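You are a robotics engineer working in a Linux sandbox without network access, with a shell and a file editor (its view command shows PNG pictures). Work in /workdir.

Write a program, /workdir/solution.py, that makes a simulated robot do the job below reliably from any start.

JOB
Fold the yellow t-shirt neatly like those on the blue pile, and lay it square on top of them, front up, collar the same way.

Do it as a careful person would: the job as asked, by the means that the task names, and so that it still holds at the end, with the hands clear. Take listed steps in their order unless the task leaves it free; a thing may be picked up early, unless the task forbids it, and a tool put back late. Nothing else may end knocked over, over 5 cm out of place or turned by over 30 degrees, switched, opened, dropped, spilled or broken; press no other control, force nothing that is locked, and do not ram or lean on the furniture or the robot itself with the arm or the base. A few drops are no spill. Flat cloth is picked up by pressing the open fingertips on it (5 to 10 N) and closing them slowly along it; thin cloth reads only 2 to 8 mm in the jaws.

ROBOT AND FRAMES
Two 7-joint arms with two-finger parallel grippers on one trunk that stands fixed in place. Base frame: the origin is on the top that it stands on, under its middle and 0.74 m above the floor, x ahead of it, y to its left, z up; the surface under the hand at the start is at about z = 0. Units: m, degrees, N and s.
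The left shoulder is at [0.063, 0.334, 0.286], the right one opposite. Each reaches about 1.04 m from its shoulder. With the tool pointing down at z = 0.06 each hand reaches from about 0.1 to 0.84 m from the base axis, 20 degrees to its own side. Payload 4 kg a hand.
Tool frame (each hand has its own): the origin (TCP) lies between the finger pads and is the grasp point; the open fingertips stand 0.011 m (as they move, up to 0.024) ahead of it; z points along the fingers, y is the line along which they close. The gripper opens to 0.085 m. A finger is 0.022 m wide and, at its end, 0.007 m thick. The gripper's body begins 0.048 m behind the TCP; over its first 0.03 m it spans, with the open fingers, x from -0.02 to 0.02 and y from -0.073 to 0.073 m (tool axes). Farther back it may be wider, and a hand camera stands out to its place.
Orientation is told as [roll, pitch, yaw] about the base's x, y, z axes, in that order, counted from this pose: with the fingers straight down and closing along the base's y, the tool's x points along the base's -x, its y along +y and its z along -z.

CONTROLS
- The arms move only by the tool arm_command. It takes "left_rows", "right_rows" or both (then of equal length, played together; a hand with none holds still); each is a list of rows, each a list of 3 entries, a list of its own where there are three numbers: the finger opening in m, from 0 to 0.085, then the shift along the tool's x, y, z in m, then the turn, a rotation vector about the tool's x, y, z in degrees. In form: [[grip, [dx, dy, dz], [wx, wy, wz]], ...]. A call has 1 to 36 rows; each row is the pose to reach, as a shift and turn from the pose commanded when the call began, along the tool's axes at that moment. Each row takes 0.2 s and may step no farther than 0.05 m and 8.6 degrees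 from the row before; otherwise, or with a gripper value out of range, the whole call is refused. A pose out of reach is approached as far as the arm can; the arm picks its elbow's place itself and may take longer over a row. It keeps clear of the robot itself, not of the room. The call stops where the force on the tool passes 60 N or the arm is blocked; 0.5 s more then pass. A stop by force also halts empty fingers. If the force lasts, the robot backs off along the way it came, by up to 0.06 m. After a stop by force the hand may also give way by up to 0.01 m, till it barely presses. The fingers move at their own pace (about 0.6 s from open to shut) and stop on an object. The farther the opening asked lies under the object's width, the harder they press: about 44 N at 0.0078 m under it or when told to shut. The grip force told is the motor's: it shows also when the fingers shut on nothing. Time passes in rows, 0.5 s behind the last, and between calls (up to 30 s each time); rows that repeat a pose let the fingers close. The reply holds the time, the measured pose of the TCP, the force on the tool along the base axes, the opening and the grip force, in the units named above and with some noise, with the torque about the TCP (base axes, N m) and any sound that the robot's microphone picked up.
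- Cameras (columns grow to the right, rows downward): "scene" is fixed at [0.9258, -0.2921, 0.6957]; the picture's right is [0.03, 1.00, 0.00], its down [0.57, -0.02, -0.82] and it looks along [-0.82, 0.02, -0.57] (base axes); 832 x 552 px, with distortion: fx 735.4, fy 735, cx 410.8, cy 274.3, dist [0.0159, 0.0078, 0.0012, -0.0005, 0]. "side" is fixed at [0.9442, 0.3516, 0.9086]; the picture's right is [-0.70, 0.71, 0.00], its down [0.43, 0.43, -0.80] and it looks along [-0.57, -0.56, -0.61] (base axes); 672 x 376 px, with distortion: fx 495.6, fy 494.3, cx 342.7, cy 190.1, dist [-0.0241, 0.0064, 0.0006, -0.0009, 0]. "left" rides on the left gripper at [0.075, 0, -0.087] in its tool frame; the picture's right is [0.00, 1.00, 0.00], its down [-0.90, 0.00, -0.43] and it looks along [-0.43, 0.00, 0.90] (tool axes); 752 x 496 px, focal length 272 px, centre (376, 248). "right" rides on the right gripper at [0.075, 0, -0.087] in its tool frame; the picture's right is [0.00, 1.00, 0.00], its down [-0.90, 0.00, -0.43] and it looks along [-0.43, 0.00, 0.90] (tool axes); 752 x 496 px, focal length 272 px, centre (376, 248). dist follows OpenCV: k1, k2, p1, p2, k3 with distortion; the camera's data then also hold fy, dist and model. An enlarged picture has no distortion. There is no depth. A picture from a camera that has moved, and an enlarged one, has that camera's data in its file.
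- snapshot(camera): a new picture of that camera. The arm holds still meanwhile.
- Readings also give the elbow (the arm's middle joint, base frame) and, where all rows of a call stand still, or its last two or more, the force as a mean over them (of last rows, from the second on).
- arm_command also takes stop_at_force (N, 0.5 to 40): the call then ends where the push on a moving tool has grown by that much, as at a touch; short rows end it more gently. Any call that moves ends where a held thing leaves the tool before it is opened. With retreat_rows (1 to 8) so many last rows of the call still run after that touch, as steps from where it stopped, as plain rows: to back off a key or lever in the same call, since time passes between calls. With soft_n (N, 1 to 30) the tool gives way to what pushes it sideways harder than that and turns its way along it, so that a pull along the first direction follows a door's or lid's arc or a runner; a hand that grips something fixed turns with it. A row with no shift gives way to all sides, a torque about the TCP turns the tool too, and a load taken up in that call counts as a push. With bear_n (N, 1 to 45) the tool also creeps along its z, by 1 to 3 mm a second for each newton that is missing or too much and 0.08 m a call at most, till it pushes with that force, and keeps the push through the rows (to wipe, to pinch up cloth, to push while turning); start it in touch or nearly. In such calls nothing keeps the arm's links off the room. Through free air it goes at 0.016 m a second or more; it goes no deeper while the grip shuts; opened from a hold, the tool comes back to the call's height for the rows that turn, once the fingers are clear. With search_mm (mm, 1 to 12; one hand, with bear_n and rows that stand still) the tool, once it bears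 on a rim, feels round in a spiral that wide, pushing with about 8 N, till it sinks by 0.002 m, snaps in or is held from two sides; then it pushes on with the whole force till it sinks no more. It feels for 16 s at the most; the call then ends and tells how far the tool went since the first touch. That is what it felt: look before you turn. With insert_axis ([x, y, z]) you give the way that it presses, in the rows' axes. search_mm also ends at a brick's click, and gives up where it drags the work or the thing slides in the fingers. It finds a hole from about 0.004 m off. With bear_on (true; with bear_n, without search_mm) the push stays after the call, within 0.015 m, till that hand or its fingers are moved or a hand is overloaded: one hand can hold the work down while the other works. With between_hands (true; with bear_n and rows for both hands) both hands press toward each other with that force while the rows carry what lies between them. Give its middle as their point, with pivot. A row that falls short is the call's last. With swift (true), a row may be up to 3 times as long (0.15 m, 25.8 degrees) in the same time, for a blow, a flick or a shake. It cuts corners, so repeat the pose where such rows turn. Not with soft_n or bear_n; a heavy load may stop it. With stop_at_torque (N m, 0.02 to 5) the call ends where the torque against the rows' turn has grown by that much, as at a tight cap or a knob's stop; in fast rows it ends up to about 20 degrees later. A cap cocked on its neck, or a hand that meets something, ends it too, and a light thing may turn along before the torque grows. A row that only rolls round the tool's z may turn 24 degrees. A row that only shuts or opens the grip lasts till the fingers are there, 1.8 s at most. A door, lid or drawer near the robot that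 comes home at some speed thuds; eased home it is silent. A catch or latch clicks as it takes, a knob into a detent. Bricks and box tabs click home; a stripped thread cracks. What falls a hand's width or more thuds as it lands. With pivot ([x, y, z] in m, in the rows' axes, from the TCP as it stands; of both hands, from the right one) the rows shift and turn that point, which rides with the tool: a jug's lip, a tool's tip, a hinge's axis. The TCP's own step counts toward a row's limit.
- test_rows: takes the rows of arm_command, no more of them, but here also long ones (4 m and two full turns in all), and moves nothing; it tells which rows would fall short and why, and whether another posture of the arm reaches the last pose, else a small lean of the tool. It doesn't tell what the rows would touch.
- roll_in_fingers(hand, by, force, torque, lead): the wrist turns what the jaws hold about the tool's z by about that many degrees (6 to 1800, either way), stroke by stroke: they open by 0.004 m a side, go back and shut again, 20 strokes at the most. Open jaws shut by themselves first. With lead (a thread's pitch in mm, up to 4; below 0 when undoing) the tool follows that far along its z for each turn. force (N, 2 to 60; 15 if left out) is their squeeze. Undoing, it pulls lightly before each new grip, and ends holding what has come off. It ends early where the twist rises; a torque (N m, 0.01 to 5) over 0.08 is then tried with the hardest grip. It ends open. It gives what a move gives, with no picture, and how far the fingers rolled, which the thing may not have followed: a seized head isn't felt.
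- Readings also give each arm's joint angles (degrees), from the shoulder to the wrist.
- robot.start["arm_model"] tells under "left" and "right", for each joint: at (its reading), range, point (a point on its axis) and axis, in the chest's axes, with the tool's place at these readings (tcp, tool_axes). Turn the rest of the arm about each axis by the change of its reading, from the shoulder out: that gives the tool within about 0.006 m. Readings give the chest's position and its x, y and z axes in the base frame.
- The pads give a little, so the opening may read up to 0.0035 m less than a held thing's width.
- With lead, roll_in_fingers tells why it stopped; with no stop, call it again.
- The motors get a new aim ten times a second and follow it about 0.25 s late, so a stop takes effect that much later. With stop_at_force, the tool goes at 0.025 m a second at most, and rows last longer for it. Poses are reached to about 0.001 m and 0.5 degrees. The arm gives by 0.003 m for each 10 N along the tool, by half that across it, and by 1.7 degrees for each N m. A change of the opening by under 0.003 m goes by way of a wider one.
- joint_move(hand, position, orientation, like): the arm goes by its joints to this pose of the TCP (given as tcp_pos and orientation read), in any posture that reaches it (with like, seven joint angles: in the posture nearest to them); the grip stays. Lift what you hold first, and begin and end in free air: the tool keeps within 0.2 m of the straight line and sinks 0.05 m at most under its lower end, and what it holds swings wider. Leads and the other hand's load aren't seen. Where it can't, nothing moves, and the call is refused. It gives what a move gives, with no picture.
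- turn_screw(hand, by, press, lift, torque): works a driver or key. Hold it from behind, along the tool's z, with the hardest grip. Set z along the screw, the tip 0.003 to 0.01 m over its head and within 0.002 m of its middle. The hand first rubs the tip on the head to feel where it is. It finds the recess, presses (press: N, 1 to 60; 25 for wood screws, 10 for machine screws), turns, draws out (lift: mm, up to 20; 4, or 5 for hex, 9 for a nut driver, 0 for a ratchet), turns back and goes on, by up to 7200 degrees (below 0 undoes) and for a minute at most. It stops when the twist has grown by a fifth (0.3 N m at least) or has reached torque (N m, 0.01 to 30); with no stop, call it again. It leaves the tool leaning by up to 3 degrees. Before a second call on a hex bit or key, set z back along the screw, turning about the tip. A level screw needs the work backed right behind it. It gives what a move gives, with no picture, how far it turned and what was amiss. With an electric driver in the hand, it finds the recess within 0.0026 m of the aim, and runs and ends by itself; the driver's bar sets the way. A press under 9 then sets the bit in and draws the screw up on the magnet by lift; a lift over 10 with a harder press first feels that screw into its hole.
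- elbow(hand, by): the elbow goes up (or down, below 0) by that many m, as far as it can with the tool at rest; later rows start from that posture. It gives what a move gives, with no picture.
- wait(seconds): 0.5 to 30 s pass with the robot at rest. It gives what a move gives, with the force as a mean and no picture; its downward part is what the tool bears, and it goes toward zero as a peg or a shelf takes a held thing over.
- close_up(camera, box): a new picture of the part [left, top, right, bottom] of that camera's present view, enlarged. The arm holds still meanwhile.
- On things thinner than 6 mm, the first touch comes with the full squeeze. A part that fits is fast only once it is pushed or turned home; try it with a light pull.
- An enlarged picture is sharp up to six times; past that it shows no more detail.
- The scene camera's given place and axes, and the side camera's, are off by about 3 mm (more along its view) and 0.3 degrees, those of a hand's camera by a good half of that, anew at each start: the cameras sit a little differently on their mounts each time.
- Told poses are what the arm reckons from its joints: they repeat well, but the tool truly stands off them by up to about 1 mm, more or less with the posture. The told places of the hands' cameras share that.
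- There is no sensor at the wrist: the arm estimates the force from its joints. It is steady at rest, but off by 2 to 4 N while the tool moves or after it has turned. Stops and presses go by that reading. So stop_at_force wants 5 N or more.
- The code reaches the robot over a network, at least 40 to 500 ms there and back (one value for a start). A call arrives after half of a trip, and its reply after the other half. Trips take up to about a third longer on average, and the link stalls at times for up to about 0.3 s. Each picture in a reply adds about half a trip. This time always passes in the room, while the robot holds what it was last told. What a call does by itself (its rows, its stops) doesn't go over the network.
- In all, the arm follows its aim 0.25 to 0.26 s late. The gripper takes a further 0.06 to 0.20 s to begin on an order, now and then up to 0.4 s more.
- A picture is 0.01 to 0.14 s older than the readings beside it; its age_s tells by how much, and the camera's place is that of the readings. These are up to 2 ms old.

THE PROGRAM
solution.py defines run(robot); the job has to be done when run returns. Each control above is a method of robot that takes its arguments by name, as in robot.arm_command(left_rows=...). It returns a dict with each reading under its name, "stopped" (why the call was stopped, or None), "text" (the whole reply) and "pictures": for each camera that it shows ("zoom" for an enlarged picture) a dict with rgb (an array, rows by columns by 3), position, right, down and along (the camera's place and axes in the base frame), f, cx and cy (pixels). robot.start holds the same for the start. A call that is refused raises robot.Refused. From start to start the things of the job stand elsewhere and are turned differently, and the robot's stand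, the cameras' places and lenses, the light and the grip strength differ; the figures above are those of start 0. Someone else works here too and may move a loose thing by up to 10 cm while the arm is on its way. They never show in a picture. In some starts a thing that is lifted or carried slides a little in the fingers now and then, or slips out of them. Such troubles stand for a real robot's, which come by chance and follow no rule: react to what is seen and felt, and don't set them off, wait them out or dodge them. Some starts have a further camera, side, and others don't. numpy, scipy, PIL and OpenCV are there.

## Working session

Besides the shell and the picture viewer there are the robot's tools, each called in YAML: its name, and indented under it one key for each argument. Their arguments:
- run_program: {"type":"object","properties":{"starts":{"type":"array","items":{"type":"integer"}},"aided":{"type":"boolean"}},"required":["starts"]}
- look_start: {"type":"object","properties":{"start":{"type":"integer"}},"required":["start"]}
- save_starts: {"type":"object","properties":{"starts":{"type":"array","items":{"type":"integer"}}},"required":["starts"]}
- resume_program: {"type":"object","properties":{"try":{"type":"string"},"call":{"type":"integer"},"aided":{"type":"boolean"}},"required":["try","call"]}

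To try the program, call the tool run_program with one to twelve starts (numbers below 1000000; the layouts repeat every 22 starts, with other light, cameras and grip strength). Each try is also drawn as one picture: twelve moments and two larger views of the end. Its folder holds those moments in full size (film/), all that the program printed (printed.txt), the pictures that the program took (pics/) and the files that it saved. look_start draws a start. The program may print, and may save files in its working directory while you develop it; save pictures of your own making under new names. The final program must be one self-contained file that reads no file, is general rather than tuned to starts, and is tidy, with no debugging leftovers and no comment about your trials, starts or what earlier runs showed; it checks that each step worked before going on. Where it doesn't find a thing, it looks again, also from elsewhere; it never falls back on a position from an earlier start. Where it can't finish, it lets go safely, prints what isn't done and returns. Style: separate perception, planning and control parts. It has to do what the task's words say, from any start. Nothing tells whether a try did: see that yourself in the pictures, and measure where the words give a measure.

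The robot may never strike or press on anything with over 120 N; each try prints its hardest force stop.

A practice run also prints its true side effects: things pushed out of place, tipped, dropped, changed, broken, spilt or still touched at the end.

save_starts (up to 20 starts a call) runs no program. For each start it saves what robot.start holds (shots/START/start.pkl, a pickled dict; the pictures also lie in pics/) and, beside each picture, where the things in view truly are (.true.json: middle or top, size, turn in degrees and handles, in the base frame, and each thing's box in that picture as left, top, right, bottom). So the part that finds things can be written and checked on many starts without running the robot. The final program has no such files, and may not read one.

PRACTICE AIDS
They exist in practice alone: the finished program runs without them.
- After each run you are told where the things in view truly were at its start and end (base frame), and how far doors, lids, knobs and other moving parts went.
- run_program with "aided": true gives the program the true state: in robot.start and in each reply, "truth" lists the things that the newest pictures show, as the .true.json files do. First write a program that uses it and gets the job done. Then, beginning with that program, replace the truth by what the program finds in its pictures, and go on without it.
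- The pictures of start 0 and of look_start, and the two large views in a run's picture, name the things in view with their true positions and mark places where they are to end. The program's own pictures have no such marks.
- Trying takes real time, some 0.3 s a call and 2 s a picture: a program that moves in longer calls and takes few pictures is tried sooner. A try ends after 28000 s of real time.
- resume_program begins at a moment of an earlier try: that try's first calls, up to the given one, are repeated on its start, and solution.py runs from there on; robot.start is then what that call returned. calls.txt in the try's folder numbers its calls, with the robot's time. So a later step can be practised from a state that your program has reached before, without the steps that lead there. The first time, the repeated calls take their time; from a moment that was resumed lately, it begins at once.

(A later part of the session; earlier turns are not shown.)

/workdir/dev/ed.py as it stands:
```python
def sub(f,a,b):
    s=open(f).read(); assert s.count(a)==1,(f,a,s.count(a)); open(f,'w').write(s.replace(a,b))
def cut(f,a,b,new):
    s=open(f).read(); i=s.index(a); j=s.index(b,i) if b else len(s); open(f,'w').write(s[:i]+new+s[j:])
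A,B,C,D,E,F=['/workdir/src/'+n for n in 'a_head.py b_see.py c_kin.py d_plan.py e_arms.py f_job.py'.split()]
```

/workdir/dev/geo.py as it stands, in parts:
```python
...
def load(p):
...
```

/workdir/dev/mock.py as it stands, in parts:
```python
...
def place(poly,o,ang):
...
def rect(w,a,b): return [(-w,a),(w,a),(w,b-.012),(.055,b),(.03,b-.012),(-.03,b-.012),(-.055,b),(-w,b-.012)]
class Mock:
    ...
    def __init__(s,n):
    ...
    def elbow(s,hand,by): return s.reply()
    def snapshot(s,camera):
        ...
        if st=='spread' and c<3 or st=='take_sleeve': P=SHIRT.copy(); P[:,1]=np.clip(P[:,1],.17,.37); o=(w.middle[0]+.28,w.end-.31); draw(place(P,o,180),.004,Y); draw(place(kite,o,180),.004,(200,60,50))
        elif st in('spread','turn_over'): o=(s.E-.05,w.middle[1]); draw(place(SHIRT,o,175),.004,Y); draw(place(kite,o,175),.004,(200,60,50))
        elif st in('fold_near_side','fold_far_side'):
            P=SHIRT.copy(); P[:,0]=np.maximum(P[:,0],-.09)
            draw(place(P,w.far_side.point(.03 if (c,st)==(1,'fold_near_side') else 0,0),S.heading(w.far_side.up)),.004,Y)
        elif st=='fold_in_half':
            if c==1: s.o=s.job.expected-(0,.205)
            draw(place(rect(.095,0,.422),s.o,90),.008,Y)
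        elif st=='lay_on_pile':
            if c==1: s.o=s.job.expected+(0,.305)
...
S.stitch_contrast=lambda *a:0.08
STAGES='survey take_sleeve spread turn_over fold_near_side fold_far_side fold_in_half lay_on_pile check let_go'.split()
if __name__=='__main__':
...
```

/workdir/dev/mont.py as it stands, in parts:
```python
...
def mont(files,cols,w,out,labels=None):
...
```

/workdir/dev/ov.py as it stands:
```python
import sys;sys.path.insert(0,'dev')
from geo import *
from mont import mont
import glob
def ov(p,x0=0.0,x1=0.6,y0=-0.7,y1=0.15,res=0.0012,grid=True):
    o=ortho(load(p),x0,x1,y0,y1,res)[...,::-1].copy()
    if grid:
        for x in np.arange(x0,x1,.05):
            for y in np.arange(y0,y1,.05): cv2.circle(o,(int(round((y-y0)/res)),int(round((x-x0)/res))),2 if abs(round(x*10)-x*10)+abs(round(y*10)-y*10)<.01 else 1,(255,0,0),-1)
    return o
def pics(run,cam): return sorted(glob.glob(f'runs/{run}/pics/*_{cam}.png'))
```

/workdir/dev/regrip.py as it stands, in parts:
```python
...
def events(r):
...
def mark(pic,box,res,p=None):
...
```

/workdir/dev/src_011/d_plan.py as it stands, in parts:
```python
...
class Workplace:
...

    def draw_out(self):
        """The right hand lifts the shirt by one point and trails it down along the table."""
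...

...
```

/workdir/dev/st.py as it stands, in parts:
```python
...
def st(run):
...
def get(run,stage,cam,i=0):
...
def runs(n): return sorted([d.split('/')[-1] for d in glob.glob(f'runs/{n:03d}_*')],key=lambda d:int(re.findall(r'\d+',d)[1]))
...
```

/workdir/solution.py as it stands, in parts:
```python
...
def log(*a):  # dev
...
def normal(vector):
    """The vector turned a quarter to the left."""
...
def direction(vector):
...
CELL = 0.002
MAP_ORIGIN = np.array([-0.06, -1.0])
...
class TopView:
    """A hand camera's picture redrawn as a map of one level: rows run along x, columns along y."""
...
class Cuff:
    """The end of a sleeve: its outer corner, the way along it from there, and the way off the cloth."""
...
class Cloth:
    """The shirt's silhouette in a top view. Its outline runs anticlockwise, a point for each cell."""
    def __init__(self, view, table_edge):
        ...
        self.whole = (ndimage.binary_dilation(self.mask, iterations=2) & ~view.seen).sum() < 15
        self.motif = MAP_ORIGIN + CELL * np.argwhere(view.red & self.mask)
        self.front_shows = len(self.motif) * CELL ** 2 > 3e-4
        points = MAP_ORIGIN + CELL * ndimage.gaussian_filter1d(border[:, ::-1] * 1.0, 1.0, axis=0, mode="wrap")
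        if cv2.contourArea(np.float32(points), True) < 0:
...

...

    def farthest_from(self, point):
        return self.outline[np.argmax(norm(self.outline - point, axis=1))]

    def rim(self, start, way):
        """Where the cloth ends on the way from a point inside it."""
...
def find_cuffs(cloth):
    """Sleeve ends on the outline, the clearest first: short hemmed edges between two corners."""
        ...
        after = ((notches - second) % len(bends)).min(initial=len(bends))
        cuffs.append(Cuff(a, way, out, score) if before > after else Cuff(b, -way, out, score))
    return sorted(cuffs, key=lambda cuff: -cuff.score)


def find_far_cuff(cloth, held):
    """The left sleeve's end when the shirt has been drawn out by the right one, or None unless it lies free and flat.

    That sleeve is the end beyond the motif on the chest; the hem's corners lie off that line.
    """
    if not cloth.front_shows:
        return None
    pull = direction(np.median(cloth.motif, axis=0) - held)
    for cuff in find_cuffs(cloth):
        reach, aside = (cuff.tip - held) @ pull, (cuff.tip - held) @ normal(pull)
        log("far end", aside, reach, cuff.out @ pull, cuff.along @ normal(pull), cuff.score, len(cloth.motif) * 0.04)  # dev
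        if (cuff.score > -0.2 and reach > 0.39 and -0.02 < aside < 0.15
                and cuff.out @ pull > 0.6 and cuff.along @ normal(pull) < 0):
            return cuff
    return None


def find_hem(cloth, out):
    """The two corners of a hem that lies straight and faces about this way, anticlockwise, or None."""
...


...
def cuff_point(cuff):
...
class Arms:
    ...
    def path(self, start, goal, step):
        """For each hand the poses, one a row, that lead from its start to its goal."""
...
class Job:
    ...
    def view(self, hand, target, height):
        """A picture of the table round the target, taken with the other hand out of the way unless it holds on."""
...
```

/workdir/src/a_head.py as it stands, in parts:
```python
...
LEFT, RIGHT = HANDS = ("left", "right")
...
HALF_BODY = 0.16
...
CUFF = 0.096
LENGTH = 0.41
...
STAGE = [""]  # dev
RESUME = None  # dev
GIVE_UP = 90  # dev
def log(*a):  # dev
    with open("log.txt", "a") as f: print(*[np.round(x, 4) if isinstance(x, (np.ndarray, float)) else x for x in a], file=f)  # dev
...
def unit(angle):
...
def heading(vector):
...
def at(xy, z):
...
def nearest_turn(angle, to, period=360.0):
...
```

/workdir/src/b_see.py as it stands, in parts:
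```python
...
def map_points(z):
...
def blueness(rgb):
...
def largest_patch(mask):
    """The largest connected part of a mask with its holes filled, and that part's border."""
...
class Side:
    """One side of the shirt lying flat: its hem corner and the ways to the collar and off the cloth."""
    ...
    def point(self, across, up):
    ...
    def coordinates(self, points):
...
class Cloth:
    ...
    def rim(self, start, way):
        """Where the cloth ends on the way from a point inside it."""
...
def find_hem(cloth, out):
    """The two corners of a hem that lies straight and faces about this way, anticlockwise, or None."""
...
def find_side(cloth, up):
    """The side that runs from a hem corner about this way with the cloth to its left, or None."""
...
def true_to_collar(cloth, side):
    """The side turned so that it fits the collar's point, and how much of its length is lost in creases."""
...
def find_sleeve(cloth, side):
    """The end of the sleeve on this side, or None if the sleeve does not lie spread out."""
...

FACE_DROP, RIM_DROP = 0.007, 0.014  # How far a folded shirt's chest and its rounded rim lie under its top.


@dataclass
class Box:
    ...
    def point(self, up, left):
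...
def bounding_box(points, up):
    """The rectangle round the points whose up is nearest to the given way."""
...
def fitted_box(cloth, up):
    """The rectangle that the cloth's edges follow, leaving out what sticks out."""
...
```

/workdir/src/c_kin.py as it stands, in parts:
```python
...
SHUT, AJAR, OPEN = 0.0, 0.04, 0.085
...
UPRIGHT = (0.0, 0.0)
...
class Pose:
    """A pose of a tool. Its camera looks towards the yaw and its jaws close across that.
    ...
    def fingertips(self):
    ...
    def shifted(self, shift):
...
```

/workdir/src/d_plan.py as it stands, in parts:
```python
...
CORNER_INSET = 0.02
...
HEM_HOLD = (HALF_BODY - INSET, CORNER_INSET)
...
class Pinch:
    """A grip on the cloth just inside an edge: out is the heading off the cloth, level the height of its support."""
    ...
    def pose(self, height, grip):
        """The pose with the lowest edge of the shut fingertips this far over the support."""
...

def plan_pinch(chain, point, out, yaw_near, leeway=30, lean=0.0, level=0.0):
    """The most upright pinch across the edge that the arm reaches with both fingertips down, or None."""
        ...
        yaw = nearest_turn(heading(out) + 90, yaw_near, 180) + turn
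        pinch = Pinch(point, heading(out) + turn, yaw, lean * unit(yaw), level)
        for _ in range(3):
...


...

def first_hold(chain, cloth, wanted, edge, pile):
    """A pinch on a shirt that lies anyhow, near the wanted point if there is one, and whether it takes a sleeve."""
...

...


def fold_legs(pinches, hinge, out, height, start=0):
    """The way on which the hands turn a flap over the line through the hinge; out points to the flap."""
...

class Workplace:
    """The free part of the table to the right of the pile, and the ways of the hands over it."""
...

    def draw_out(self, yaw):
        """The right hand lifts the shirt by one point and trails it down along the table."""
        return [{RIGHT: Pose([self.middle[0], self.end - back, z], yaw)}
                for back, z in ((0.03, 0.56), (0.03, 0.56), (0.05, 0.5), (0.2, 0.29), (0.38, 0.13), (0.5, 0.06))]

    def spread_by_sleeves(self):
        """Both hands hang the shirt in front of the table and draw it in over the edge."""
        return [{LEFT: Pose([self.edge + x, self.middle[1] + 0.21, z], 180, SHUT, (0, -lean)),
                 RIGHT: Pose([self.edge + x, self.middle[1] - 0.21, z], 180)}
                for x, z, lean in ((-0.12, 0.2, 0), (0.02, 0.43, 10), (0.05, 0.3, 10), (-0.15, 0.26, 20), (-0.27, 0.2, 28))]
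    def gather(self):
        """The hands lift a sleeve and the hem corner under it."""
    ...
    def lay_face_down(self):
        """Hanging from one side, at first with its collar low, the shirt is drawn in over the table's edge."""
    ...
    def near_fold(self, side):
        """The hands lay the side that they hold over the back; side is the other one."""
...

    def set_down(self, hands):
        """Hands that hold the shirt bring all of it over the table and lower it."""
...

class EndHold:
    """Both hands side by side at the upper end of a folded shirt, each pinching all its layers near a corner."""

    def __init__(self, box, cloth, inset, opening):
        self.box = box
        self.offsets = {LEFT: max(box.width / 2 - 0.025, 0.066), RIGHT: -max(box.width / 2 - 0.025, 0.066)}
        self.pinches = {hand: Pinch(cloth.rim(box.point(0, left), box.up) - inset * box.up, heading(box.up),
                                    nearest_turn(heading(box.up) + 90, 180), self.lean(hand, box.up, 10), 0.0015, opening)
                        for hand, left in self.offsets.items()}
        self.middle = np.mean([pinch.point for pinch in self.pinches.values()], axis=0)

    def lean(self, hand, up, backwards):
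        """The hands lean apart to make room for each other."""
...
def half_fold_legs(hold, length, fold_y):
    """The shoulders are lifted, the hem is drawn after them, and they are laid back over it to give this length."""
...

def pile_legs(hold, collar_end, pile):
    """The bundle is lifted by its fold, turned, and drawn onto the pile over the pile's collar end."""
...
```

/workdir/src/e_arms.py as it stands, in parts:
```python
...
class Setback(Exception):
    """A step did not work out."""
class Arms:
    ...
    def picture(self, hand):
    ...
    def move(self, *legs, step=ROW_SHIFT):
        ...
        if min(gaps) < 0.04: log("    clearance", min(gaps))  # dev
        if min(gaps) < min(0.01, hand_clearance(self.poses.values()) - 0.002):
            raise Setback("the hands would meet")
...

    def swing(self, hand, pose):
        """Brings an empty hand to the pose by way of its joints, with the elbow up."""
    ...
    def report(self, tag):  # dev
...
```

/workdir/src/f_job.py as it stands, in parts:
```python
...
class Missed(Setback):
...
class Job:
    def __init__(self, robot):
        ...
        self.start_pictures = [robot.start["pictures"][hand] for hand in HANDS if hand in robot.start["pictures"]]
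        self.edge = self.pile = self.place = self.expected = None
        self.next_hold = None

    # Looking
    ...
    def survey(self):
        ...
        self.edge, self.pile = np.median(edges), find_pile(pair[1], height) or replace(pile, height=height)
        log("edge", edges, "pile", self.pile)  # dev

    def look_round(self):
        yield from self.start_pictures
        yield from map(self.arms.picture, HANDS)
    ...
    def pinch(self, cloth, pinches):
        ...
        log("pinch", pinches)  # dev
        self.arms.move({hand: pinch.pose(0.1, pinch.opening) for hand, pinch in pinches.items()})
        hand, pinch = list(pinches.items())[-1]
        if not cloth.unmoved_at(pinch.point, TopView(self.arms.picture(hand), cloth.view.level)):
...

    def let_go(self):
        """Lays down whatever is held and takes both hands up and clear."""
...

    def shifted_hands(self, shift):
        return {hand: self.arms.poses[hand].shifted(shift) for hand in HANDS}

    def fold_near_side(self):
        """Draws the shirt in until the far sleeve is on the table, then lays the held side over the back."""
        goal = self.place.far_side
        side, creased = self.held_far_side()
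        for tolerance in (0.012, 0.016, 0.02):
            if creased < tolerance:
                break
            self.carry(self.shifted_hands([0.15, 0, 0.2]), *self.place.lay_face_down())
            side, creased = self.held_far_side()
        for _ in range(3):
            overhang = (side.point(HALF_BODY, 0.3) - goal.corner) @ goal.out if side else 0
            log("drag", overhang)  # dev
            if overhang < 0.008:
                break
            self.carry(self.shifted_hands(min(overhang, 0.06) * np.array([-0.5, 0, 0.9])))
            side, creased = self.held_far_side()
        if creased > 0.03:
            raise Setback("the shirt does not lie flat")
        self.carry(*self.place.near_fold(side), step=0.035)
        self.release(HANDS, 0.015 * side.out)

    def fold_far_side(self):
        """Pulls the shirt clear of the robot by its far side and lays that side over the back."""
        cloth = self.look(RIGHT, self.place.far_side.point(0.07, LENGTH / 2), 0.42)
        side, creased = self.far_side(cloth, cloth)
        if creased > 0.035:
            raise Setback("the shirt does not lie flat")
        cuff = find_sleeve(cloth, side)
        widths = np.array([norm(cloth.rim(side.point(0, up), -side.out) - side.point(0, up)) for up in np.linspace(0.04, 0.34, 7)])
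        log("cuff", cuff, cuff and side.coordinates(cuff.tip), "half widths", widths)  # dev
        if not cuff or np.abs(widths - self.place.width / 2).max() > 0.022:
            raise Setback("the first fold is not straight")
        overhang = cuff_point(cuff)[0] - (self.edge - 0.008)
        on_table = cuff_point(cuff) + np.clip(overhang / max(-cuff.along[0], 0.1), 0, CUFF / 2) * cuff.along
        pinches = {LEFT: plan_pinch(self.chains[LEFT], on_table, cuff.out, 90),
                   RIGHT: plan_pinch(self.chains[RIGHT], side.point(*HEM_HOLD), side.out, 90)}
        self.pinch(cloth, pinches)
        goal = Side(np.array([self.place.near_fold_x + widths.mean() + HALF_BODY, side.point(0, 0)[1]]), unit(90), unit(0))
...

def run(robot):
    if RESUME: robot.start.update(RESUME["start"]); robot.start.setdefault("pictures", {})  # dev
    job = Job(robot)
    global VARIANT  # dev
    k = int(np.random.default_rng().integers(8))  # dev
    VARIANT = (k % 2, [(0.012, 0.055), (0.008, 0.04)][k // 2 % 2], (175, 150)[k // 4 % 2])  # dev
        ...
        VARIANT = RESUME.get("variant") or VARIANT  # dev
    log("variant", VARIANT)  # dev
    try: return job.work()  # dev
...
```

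```bash
cd /workdir; cat > dev/cuffs.py <<'E'
import sys; sys.path.insert(0,'dev')
from st import *
import solution as S, pickle
from multiprocessing import Pool
S.log=lambda *a: None
def items(r):
    L=open(f'runs/{r}/log.txt').read(); F=st(r); k=-1; out=[]
    for l in L.split('\n'):
        if l.startswith('PIC'): k+=1
        if l.startswith('    truth') and k<len(F) and F[k][1]=='right' and F[k][0] in('take_sleeve','turn_over'): out.append((r,F[k][0],F[k][2],eval(l[10:])))
    return out
def one(it):
    r,stg,f,t=it; p=load(f)
    if p['position'][2]<.3: return []
    c=S.Cloth(S.TopView(p),.52)
    if not c.found: return []
    o=[]
    for k in S.find_cuffs(c)[:2]:
        if k.score<-1: continue
        T=np.array(t['own_corners'])[2:,:2]
        d=np.linalg.norm(T-k.tip,axis=1).min(); e=np.linalg.norm(T-k.tip-.09*k.along,axis=1).min()
        m=k.tip+.045*k.along; box=(m[0]-.11,m[0]+.11,m[1]-.11,m[1]+.11); im=ov(f,*box,res=.0015,grid=False)
        cv2.circle(im,(int((k.tip[1]-box[2])/.0015),int((k.tip[0]-box[0])/.0015)),3,(255,0,0),-1)
        o.append(('ok' if d<.025 else 'rev' if e<.025 else 'no',k.score,r,im,t['top_z']>.1 and stg=='take_sleeve'))
    return o
if __name__=='__main__':
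    I=[i for n in (10,11,13) for r in runs(n) for i in items(r)]
    R=sum(Pool(4).map(one,I),[])
    for kind in('ok','rev','no'):
        for heap in (1,0): print(kind,heap,np.round(sorted(x[1] for x in R if x[0]==kind and x[4]==heap),1))
    B=[x for x in R if x[0]!='ok']+[x for x in R if x[0]=='ok' and x[4]][:8]
    mont([x[3] for x in B],12,146,'dev/m.png',['%s %.1f %s'%(x[0],x[1],x[2][9:]) for x in B])
E
python3 dev/cuffs.py
```

```text
ok 1 [-0.9 -0.8 -0.7 -0.7 -0.7 -0.5 -0.4 -0.3 -0.3 -0.2 -0.2 -0.2 -0.2 -0.2
 -0.1 -0.1 -0.1 -0.1 -0.1 -0.1 -0.1 -0.  -0.  -0.   0.   0.   0.1  0.1
  0.1  0.1  0.1  0.1  0.1  0.2  0.2  0.2  0.2  0.2  0.2  0.2  0.2  0.3
  0.3  0.3  0.3  0.3  0.3  0.3  0.3  0.3  0.3  0.3  0.3  0.3  0.4  0.4
  0.4  0.4  0.4  0.4  0.5  0.5  0.5  0.5  0.6  0.6  0.6  0.6  0.6  0.7]
ok 0 [-1.  -1.  -0.9 -0.8 -0.7 -0.6 -0.5 -0.5 -0.5 -0.5 -0.5 -0.4 -0.1 -0.1
 -0.1  0.   0.5  0.7]
rev 1 [0.2 0.5]
rev 0 [-0.8  0.9]
no 1 [-1.  -1.  -0.9 -0.9 -0.9 -0.9 -0.9 -0.9 -0.7 -0.6]
no 0 [-1.  -0.9 -0.8 -0.7 -0.3 -0.3 -0.3 -0.2 -0.1  0.2]
```

View /workdir/dev/m.png

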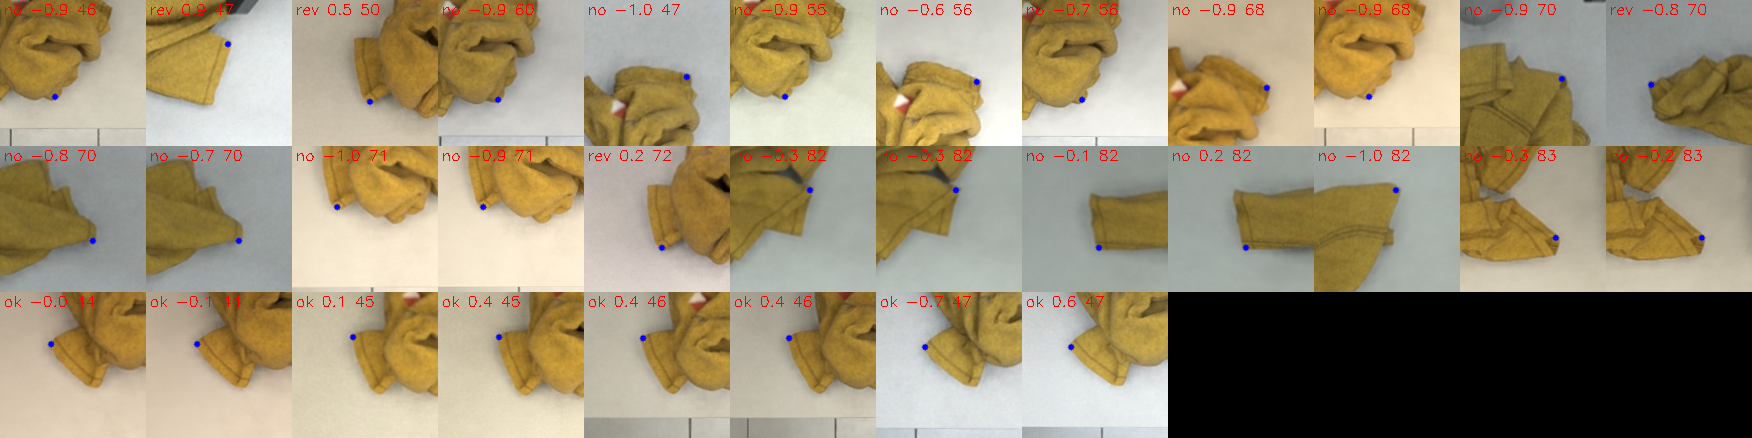

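```bash
cd /workdir; cp -r src dev/src_013; cat > /tmp/e4.py <<'E'
import sys; sys.path.insert(0,'/workdir/dev')
from ed import *
sub(B,"if before > after else","if before + 0.02 / CELL > after else")
cut(B,"def find_far_cuff","def find_hem",'''def find_far_cuff(cloth, held):
    """The far sleeve's end of a shirt that has been drawn out by its other sleeve, with its collar to the left.

    A sleeve that has rolled up shows no cuff; it is then taken for the far end's corner on the collar's side.
    """
    pull = direction(cloth.centre - held)
    far = (cloth.outline @ pull).max() - 0.07
    end = cloth.outline[cloth.outline @ pull > far]
    corner = end[np.argmax(end @ (pull + 0.8 * normal(pull)))]
    for cuff in find_cuffs(cloth):
        apart = norm(cuff.tip - corner)
        if cuff.tip @ pull > far and cuff.out @ pull > 0.4 and cuff.score > (-0.7 if apart < 0.03 else 0.2):
            return cuff
    return Cuff(corner + 0.006 * normal(pull), -normal(pull), pull, -np.inf)


''')
sub(B,'''    def farthest_from(self, point):
        return self.outline[np.argmax(norm(self.outline - point, axis=1))]

''','')
sub(B,'''        self.motif = MAP_ORIGIN + CELL * np.argwhere(view.red & self.mask)
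        self.front_shows = len(self.motif) * CELL ** 2 > 3e-4
''','''        self.motif = MAP_ORIGIN + CELL * np.argwhere(view.red & self.mask)
        self.front_shows = len(self.motif) * CELL ** 2 > 3e-4
''')
E
python3 /tmp/e4.py; python3 build.py; cat > /tmp/t.py <<'E'
import sys; sys.path.insert(0,'dev')
from regrip import *
import solution as S
from multiprocessing import Pool
S.log=lambda *a: None
def one(a):
    r,s,ie,i,d=a; E=s['edge']; end=min(s['pile'][0][1]-.123,.1); held=np.array([E-.17,end-.5])
    T=np.array(d['t']['own_corners'])[2:,:2]; h=np.linalg.norm(T-held,axis=1)
    if h.min()>.11: return None
    c=S.Cloth(S.TopView(load(d['f'])),E); k=S.find_far_cuff(c,held); p=S.cuff_point(k)
    return r,ie,i,int(np.argmin(h)),k.score,np.linalg.norm(p-T[np.argmax(h)]),mark(d,(E-.38,E,end-.38,end+.02),.0022,p)
if __name__=='__main__':
    I=[]
    for n in (10,11,13):
      for r in runs(n):
        if n==13:
            s,ev=events(r); I+=[(r,s,ie,i,d) for ie,e in enumerate(ev) for i,d in enumerate(e['draws']) if i<3]
        else:
            L=open(f'runs/{r}/log.txt').read(); I.append((r,eval(re.search(r'STATE (.*)',L)[1]),0,0,dict(f=get(r,'spread','left'),t=eval(re.search(r'PIC spread left\n    truth (.*)',L)[1]))))
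    R=[x for x in Pool(4).map(one,I) if x]
    print('first',np.round(sorted(x[5] for x in R if x[1]==0 and x[2]==0),3))
    print('redraw',np.round(sorted(x[5] for x in R if x[1]==0 and x[2]>0),3))
    print('later',np.round(sorted(x[5] for x in R if x[1]>0 and x[2]==0),3))
    B=[x for x in R if x[5]>.03 and (x[2]==0 or x[1]==0)]
    mont([x[6] for x in B],9,190,'dev/m.png',['%s %d %d %.1f'%(x[0][1:3]+x[0][9:],x[1],x[2],x[4]) for x in B])
E
python3 /tmp/t.py
```

```text
1242 lines
first [0.001 0.004 0.005 0.005 0.006 0.009 0.009 0.01  0.011 0.011 0.012 0.012
 0.012 0.012 0.012 0.013 0.013 0.014 0.015 0.016 0.016 0.017 0.018 0.019
 0.02  0.02  0.021 0.021 0.027 0.029 0.03  0.047 0.077 0.084 0.106 0.143]
redraw [0.007 0.008 0.01  0.011 0.011 0.011 0.011 0.011 0.012 0.012 0.012 0.013
 0.014 0.015 0.016 0.016 0.02  0.021 0.021 0.021 0.021 0.022 0.022 0.022]
later [0.007 0.009 0.01  0.011 0.013 0.015 0.015 0.018 0.019 0.024 0.025 0.037
 0.054 0.065 0.072 0.086 0.088 0.09  0.114 0.122 0.138 0.157 0.158]
```

View /workdir/dev/m.png

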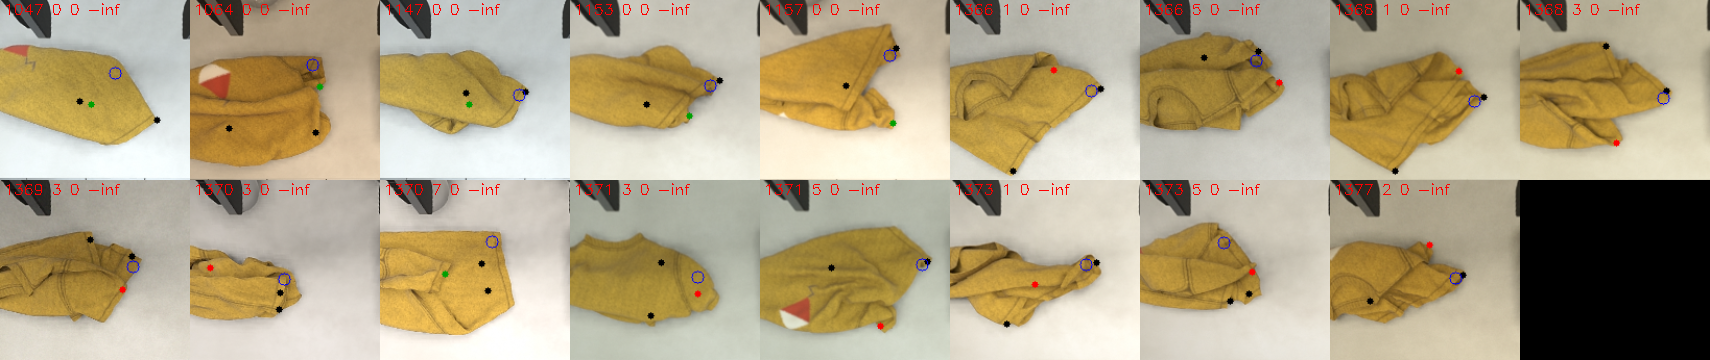

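```bash
cd /workdir; cat > /tmp/e5.py <<'E'
import sys; sys.path.insert(0,'/workdir/dev')
from ed import *
# perception
open(B,'a').write('''

def track_pile(picture, pile):
    """Where the pile is now, from a picture in which its collar end may be hidden."""
    view = TopView(picture, pile.height - RIM_DROP)
    near = norm(map_points(0)[..., :2] - pile.centre, axis=2) < 0.26
    mask, border = largest_patch(view.seen & near & (blueness(view.rgb) > 0.17))
    if mask.sum() * CELL ** 2 < 0.4 * pile.length * pile.width:
        return pile
    part = bounding_box(MAP_ORIGIN + CELL * border[:, ::-1], pile.up)
    centre = part.point((pile.length - part.length) / 2, 0)
    log("track", part, centre - pile.centre)  # dev
    if abs(part.width - pile.width) > 0.02 or norm(centre - pile.centre) < 0.018:
        return pile
    return replace(pile, centre=centre, up=part.up)


def folding_fault(cloth, box, pile, slack=0.0):
    """What keeps the shirt with this box, collar up, from being folded like those on the pile, or None."""
    beyond = box.beyond(cloth.outline)
    if not cloth.front_shows or abs((cloth.motif.mean(0) - box.centre) @ normal(box.up)) > SIZE_TOLERANCE + slack:
        return "its front does not show in the middle"
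    if max(abs(box.length + beyond[0] - pile.length), abs(box.width - pile.width)) > SIZE_TOLERANCE + slack:
        return "it is not the size of the others"
    if (beyond - [COLLAR_RISE, 0, 0, 0]).max() > STICK_OUT + slack:
        return "a part of it sticks out"
    return None
''')
sub(B,"lie under its top.\n","lie under its top.\nCOLLAR_RISE = 0.012\nSIZE_TOLERANCE, STICK_OUT = 0.025, 0.015\n")
# planning
cut(D,"def first_hold","def fold_legs",'''def first_hold(chain, cloth, edge, pile):
    """A pinch on a shirt that lies anyhow: on a cuff, with the camera towards its tip, or else on an outermost end."""
    def pinch_at(point, out, yaw):
        on_pile = pile.beyond(point[None]).max() < 0.015
        if 0.14 < point[0] < edge - 0.005:
            return plan_pinch(chain, point, out, yaw, 90, level=pile.height if on_pile else 0.0)
        return None

    holds = [(cuff_point(cuff), cuff.out, heading(cuff.along) + 180) for cuff in find_cuffs(cloth) if cuff.score > -1.0]
    log("cuffs", find_cuffs(cloth)[:2])  # dev
    for end in cloth.outline[np.argsort(-norm(cloth.outline - cloth.centre, axis=1))[::5]]:
        out = direction(end - cloth.centre)
        holds.append((end - CORNER_INSET * out, out, 180))
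    return next(filter(None, (pinch_at(*hold) for hold in holds)), None)


def side_hold(chains, side, cuff, edge):
    """Pinches on the sleeve and the hem corner of the shirt's far side."""
    overhang = cuff_point(cuff)[0] - (edge - 0.008)
    on_table = cuff_point(cuff) + np.clip(overhang / max(-cuff.along[0], 0.1), 0, CUFF / 2) * cuff.along
    return {LEFT: plan_pinch(chains[LEFT], on_table, cuff.out, 90),
            RIGHT: plan_pinch(chains[RIGHT], side.point(*HEM_HOLD), side.out, 90)}


''')
sub(D,"leeway=30, lean=0.0, level=0.0)","leeway=30, level=0.0)")
sub(D,"yaw, lean * unit(yaw), level)","yaw, UPRIGHT, level)")
sub(D,"def draw_out(self, yaw):","def draw_out(self):"); sub(D,"self.end - back, z], yaw)}","self.end - back, z], 142)}")
sub(D,"def spread_by_sleeves(self):","def spread_by_sleeves(self, span):")
sub(D,"self.middle[1] + 0.21, z]","self.middle[1] + span / 2, z]"); sub(D,"self.middle[1] - 0.21, z]","self.middle[1] - span / 2, z]")
cut(D,"    def set_down","class EndHold",'''    def far_fold(self, side, pinches, near_half):
        """The hands pull the shirt clear of the robot by its far side and lay that side over the back."""
        x = max(self.near_fold_x + near_half + HALF_BODY, side.corner[0], side.point(HALF_BODY, 0.3)[0])
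        goal = Side(np.array([x, side.point(0, 0)[1]]), unit(90), unit(0))
        turn = heading(goal.up) - heading(side.up)
        pulled = {hand: replace(pinch, point=goal.point(*side.coordinates(pinch.point)), out=pinch.out + turn,
                                yaw=pinch.yaw + turn) for hand, pinch in pinches.items()}
        hinge = goal.point(self.width / 2 + 0.017 + 0.7 * (self.width / 2 - near_half), 0)
        return [{hand: pinch.pose(0.012, SHUT) for hand, pinch in pulled.items()},
                *fold_legs(pulled, hinge, goal.out, 0.016)]

    def set_down(self, poses):
        """Hands that hold the shirt from these poses bring all of it over the table and lower it."""
        def leg(shift, z):
            return {hand: replace(pose, position=at(pose.position[:2] + shift, z)) for hand, pose in poses.items()}

        x, y, z = np.max([pose.position for pose in poses.values()], axis=0)
        shift = np.minimum([self.edge - 0.15 - x, self.end - 0.06 - y], 0)
        if z < 0.07 or not shift.any():
            return [leg(0, min(z, 0.09))]
        return [leg(0, 0.42), leg(shift, 0.38), leg(shift, 0.09)]


''')
cut(D,"    def __init__(self, box, cloth, inset","        self.middle = np.mean",'''    def __init__(self, box, cloth, inset, opening):
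        self.box = box
        self.offsets = {LEFT: max(box.width / 2 - 0.025, 0.066), RIGHT: -max(box.width / 2 - 0.025, 0.066)}
        self.pinches = {}
        for hand, left in self.offsets.items():
            end = cloth.rim(box.point(box.length / 2 - 0.025, left), box.up)
            self.pinches[hand] = Pinch(end - inset * box.up, heading(box.up), nearest_turn(heading(box.up) + 90, 180),
                                       self.lean(hand, box.up, 10), box.height + 0.0015, opening)
''')
sub(D,'"""Both hands side by side at the upper end of a folded shirt, each pinching all its layers near a corner."""','"""Both hands side by side at the box\'s upper end, each pinching all layers of a folded shirt near a corner."""')
cut(D,"def pile_legs",None,'''def hanging_height(hold, pile):
    """The height from which the folded shirt hangs just down to the top of the pile."""
    return pile.height + hold.box.length - 0.012


def approach_legs(hold, pile):
    """The folded shirt is lifted by its fold and turned, to hang behind the pile's collar end."""
    turn = nearest_turn(heading(-pile.up) - heading(hold.box.up), 0)
    behind = pile.point(pile.length / 2 + 0.03, 0)
    return [hold.leg(hold.middle, hold.box.height + 0.1),
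            *(hold.leg(hold.middle + share * (behind - hold.middle), hanging_height(hold, pile) + 0.025, spin * turn)
              for share, spin in ((0.05, 0.25), (0.3, 0.6), (0.6, 0.9), (1, 1)))]


def laying_legs(hold, pile):
    """From there it is drawn onto the pile."""
    turn = nearest_turn(heading(-pile.up) - heading(hold.box.up), 0)
    return [hold.leg(pile.point(pile.length / 2 + 0.03, 0), hanging_height(hold, pile) - 0.035, turn),
            hold.leg(pile.point(0.022 - (pile.length + hold.box.length) / 4, 0), pile.height + 0.012, turn)]
''')
sub(E,"min(0.01, hand_clearance","min(0.004, hand_clearance")
sub(E,"    def swing(self",'''    def raise_elbows(self):
        """The elbows sag sideways over many moves; this brings them up again."""
        for hand in HANDS:
            if abs(self.readings[f"{hand}_joint angles"][2]) > 35:
                with suppress(self.robot.Refused):
                    self.readings = self.robot.elbow(hand=hand, by=0.15)
                    self.report("elbow " + hand)  # dev

    def swing(self''')
sub(F,'''        self.edge = self.pile = self.place = self.expected = None
        self.next_hold = None
''','''        self.edge = self.pile = self.place = self.expected = None
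        self.turns = self.layings = 0
''')
sub(F,'''        self.arms.move({hand: pinch.pose(0.1, pinch.opening) for hand, pinch in pinches.items()})
''','''        above = {hand: pinch.pose(0.1, pinch.opening) for hand, pinch in pinches.items()}
        apart = {hand: pose.shifted([0, 0.07 if hand == LEFT else -0.07, 0.05]) for hand, pose in above.items()}
        self.arms.move(*([apart, above] if len(pinches) == 2 else [above]))
''')
cut(F,"    def let_go(self)","\n\ndef run(robot)",'''    def shifted_hands(self, shift):
        return {hand: self.arms.poses[hand].shifted(shift) for hand in HANDS}

    def between_hands(self):
        return np.mean([self.arms.poses[hand].fingertips[:2] for hand in HANDS], axis=0)

    def let_go(self):
        """Lays down whatever is held and takes both hands up and clear."""
        holding = {hand: self.arms.poses[hand] for hand in HANDS if self.arms.holds(hand)}
        if holding:
            with suppress(Setback):
                self.arms.move(*self.place.set_down(holding))
        shut = [hand for hand in HANDS if self.arms.poses[hand].grip == SHUT]
        if shut:
            with suppress(Setback):
                self.release(shut)
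        for hand, y in ((LEFT, 0.3), (RIGHT, -0.3)):
            with suppress(Setback):
                self.arms.swing(hand, Pose([0.38, y, 0.36], 180))

    # The steps; each returns the one that is to follow.

    def take_sleeve(self):
        """Draws the shirt out along the table by one sleeve."""
        cloth = self.find_shirt()
        pinch = first_hold(self.chains[RIGHT], cloth, self.edge, self.pile)
        self.pinch(cloth, {RIGHT: pinch})
        self.locate_pile()
        self.place = Workplace(self.edge, self.pile, self.chains[RIGHT].shoulder)
        self.arms.raise_elbows()
        aside = Pose([0.36, self.place.end + 0.28, 0.33], 180, OPEN)
        self.carry({RIGHT: pinch.pose(0.18, SHUT), LEFT: aside}, *self.place.draw_out())
        return self.spread

    def spread(self):
        """Takes the other sleeve too and lays the body out flat."""
        cloth = self.cloth_in(self.view(LEFT, self.place.middle + (0, 0.15), 0.25))
        held = self.arms.poses[RIGHT].position[:2]
        cuff = find_far_cuff(cloth, held)
        log("far cuff", cuff)  # dev
        if norm(cuff.tip - held) < 0.28:
            raise Setback("the shirt has not come apart")
        self.pinch(cloth, {LEFT: plan_pinch(self.chains[LEFT], cuff_point(cuff), cuff.out, 170)})
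        self.carry(*self.place.spread_by_sleeves(min(norm(cuff.tip - held), 0.42)))
        self.release([RIGHT])
        return self.take_hem

    def take_hem(self):
        """Takes the hem corner under the held sleeve."""
        cloth = self.cloth_in(self.view(RIGHT, self.place.middle + (0.08, 0), 0.28))
        hem = find_hem(cloth, unit(0))
        log("hem", hem)  # dev
        if not hem or norm(hem[1].corner - self.arms.poses[LEFT].position[:2]) < 0.13:
            raise Setback("the hem does not lie straight")
        self.pinch(cloth, {RIGHT: plan_pinch(self.chains[RIGHT], hem[1].point(*HEM_HOLD), hem[1].out, 180)})
        self.carry(self.place.gather())
        self.turns = 0
        return self.turn_over

    def turn_over(self):
        """Lays the shirt on its other face and draws it in until the far sleeve is on the table."""
        goal = self.place.far_side
        self.turns += 1
        self.arms.raise_elbows()
        self.carry(*self.place.lay_face_down())
        for pulls_left in (3, 2, 1, 0):
            hem_part, collar_part = (self.cloth_in(self.arms.picture(hand)) for hand in (RIGHT, LEFT))
            side, creased = self.far_side(hem_part, collar_part)
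            overhang = (side.point(HALF_BODY, 0.3) - goal.corner) @ goal.out
            log("drag", overhang)  # dev
            if overhang < 0.008 or not pulls_left:
                break
            self.carry(self.shifted_hands(min(overhang, 0.06) * np.array([-0.5, 0, 0.9])))
        if FAULT == "flip" and self.turns == 1: creased = 1  # dev
        if hem_part.front_shows or collar_part.front_shows or creased > 0.012:
            self.carry(*self.place.set_down(self.arms.poses))
            self.release(HANDS)
            return self.take_far_side
        self.carry(*self.place.near_fold(side), step=0.035)
        self.release(HANDS, 0.015 * side.out)
        return self.take_far_side

    def far_side(self, hem_part, collar_part):
        """The far side of the spread shirt, and the length that it loses in creases."""
        side = find_side(hem_part, self.place.far_side.up)
        log("side", side, "want", self.place.far_side.corner)  # dev
        if not side:
            raise Setback("the shirt does not lie flat")
        log("   true", true_to_collar(collar_part, side), len(hem_part.motif), len(collar_part.motif))  # dev
        return true_to_collar(collar_part, side)

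    def take_far_side(self):
        """Folds the far side in if the first fold is right; if not, lifts the shirt by that side to lay it anew."""
        cloth = self.look(RIGHT, self.place.far_side.point(0.07, LENGTH / 2), 0.42)
        side, creased = self.far_side(cloth, cloth)
        cuff = find_sleeve(cloth, side)
        if not cuff:
            raise Setback("the far sleeve does not lie spread out")
        middles = [side.point(0, up) for up in np.linspace(0.04, 0.34, 7)]
        near_half = np.array([norm(cloth.rim(middle, -side.out) - middle) for middle in middles])
        log("cuff", cuff, cuff and side.coordinates(cuff.tip), "half widths", near_half)  # dev
        right = not cloth.front_shows and creased < 0.015 and np.abs(near_half - self.place.width / 2).max() < 0.02
        if not right and self.turns > 5:
            raise Setback("the first fold does not come out straight")
        pinches = side_hold(self.chains, side, cuff, self.edge)
        self.pinch(cloth, pinches)
        if not right:
            self.carry(self.shifted_hands([0, 0, 0.25]))
            return self.turn_over
        self.carry(*self.place.far_fold(side, pinches, near_half.mean()), step=0.035)
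        self.expected = self.between_hands() + (-0.03, 0.03)
        self.release(HANDS, (-0.015, 0))
        return self.fold_in_half

    def fold_in_half(self):
        """Lays the chest over the hem, which brings the front up."""
        cloth = self.look(RIGHT, self.expected, 0.33, 0.008)
        strip = fitted_box(cloth, unit(90))
        log("strip", strip, strip.beyond(cloth.outline))  # dev
        if (abs(strip.width - self.place.width) > 0.022 or abs(strip.length - LENGTH) > 0.025
                or strip.beyond(cloth.outline)[2:].max() > 0.02):
            raise Setback("the sides are not folded to the pile's width")
        hold = EndHold(strip, cloth, 0.018, 0.05)
        self.pinch(cloth, hold.pinches)
        self.carry(*half_fold_legs(hold, self.pile.length, self.place.half_fold_y), step=0.04)
        self.expected = self.between_hands() + 0.07 * strip.up
        self.release(HANDS)
        self.layings = 0
        return self.pick_up

    def pick_up(self):
        """Takes the folded shirt from the table to the pile."""
        if not self.locate_pile():
            raise Missed("the pile is not to be seen")
        cloth = self.look(RIGHT, self.expected, 0.28, 0.012)
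        box = fitted_box(cloth, unit(-90))
        log("bundle", box, box.beyond(cloth.outline))  # dev
        fault = folding_fault(cloth, box, self.pile, slack=0.012)
        if fault:
            raise Setback(fault)
        return self.lay_on_pile(cloth, box)

    def lay_on_pile(self, cloth, box):
        hold = EndHold(replace(box, up=-box.up), cloth, 0.008, 0.04)
        self.pinch(cloth, hold.pinches)
        self.carry(*approach_legs(hold, self.pile), step=0.035)
        self.pile = track_pile(self.arms.picture(RIGHT), self.pile)
        self.carry(approach_legs(hold, self.pile)[-1], *laying_legs(hold, self.pile), step=0.03)
        self.release(HANDS)
        self.layings += 1
        return self.check

    def check(self):
        """Measures the shirt on the pile, and lays it again if it is not square on it."""
        cloth = self.look(LEFT, self.pile.centre - (0.06, 0), 0.36, self.pile.height + 0.012)
        box = replace(fitted_box(cloth, self.pile.up), height=self.pile.height)
        log("result", self.pile.beyond(cloth.outline), box, box.beyond(cloth.outline), cloth.front_shows)  # dev
        self.arms.picture("scene")  # dev
        fault = folding_fault(cloth, box, self.pile)
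        off = np.abs(self.pile.beyond(cloth.outline)).max()
        if FAULT == "relay" and self.layings == 1: off = 1  # dev
        if self.layings < 3 and (fault or off > 0.02) and not folding_fault(cloth, box, self.pile, slack=0.012):
            return self.lay_on_pile(cloth, box)
        if fault or off > SIZE_TOLERANCE:
            raise Setback(fault or "it does not lie square on the pile")
        return None

    def work(self):
        """Takes the steps in turn. A miss is tried again at once; after a worse setback the folding begins anew."""
        step, misses, restarts = self.survey, 0, 0
        if RESUME: step = getattr(self, RESUME["step"])  # dev
        while step:
            log("=====", step.__name__); STAGE[0] = step.__name__  # dev
            if self.pile: log("STATE", repr(dict(step=step.__name__, clock=self.arms.readings["clock"], edge=float(self.edge), pile=[np.array(v).tolist() for v in vars(self.pile).values()], expected=np.array(self.expected).tolist(), poses={h: [np.array(v).tolist() for v in vars(p).values()] for h, p in self.arms.poses.items()})))  # dev
            if self.arms.readings["clock"] > GIVE_UP and step.__name__ in ("take_sleeve", "turn_over"): return print("GAVE UP")  # dev
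            try:
                step, misses = step(), 0
            except Setback as setback:
                print(f"Setback in {step.__name__}: {setback}.")
                log(f"Setback in {step.__name__}: {setback}.")  # dev
                misses += 1
                if isinstance(setback, Missed) and misses < 3:
                    continue
                self.let_go()
                if not self.place or restarts == 8:
                    print(f"Not done: the shirt does not lie neatly folded on the pile; {setback}.")
                    return
                step, misses, restarts = self.take_sleeve, 0, restarts + 1
        print("Done: the shirt lies folded on the pile.")
''')
sub(F,'''        log("edge", edges, "pile", self.pile)  # dev
''','''        log("edge", edges, "pile", self.pile)  # dev
        self.place = Workplace(self.edge, self.pile, self.chains[RIGHT].shoulder)
        return self.take_sleeve
''')
sub(A,"GIVE_UP = 90  # dev\n","GIVE_UP = 150  # dev\nFAULT = None  # dev\n")
sub(F,"    global VARIANT  # dev\n","    global VARIANT, FAULT  # dev\n    FAULT = [None, 'flip', 'relay'][int(np.random.default_rng().integers(3))]  # dev\n")
sub(F,'log("variant", VARIANT)','log("variant", VARIANT[0], FAULT)')
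M='/workdir/dev/mock.py'
sub(M,"elif st in('spread','turn_over')","elif st in('spread','take_hem')")
sub(M,"elif st in('fold_near_side','fold_far_side')","elif st in('turn_over','take_far_side')")
sub(M,"(1,'fold_near_side')","(1,'turn_over')"); sub(M,"st=='lay_on_pile'","st=='pick_up'")
sub(M,"spread turn_over fold_near_side fold_far_side fold_in_half lay_on_pile","spread take_hem turn_over take_far_side fold_in_half pick_up")
sub(M,"rect(.095,0,.422)","rect(.087,0,.422)")
E
python3 /tmp/e5.py; python3 build.py; python3 dev/mock.py 2>&1 | cut -c1-250; grep variant log.txt | tr '\n' ' '; grep -A12 -m1 Traceback log.txt
```

```text
1309 lines
Done: the shirt lies folded on the pile.
0 t=118 {}
Done: the shirt lies folded on the pile.
1 t=139 {('pick_up', 'arms'): 0.03}
Done: the shirt lies folded on the pile.
3 t=141 {}
Done: the shirt lies folded on the pile.
4 t=140 {('pick_up', 'pole'): 0.027, ('check', 'arms'): 0.028, ('check', 'pole'): 0.027}
  6 fold_in_half IK left row 3 [ 0.25 -0.3   0.16] [ 71.  36.   0. 101. -36.   6. -36.] 0.000
Done: the shirt lies folded on the pile.
6 t=139 {}
Done: the shirt lies folded on the pile.
7 t=141 {}
Done: the shirt lies folded on the pile.
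9 t=141 {}
Done: the shirt lies folded on the pile.
16 t=140 {('pick_up', 'arms'): 0.018, ('check', 'arms'): 0.016}
Done: the shirt lies folded on the pile.
17 t=122 {('pick_up', 'arms'): 0.01}
Done: the shirt lies folded on the pile.
18 t=123 {}
  20 fold_in_half IK left row 3 [ 0.25 -0.3   0.16] [ 71.  36.   0. 101. -36.   6. -37.] 0.000
Done: the shirt lies folded on the pile.
20 t=122 {('turn_over', 'arms'): 0.019}
Done: the shirt lies folded on the pile.
21 t=119 {}
variant 0 flip variant 1 relay variant 0 relay variant 0 relay variant 0 relay variant 0 relay variant 0 relay variant 1 relay variant 1 None variant 0 None variant 0 None variant 0 flip 
```

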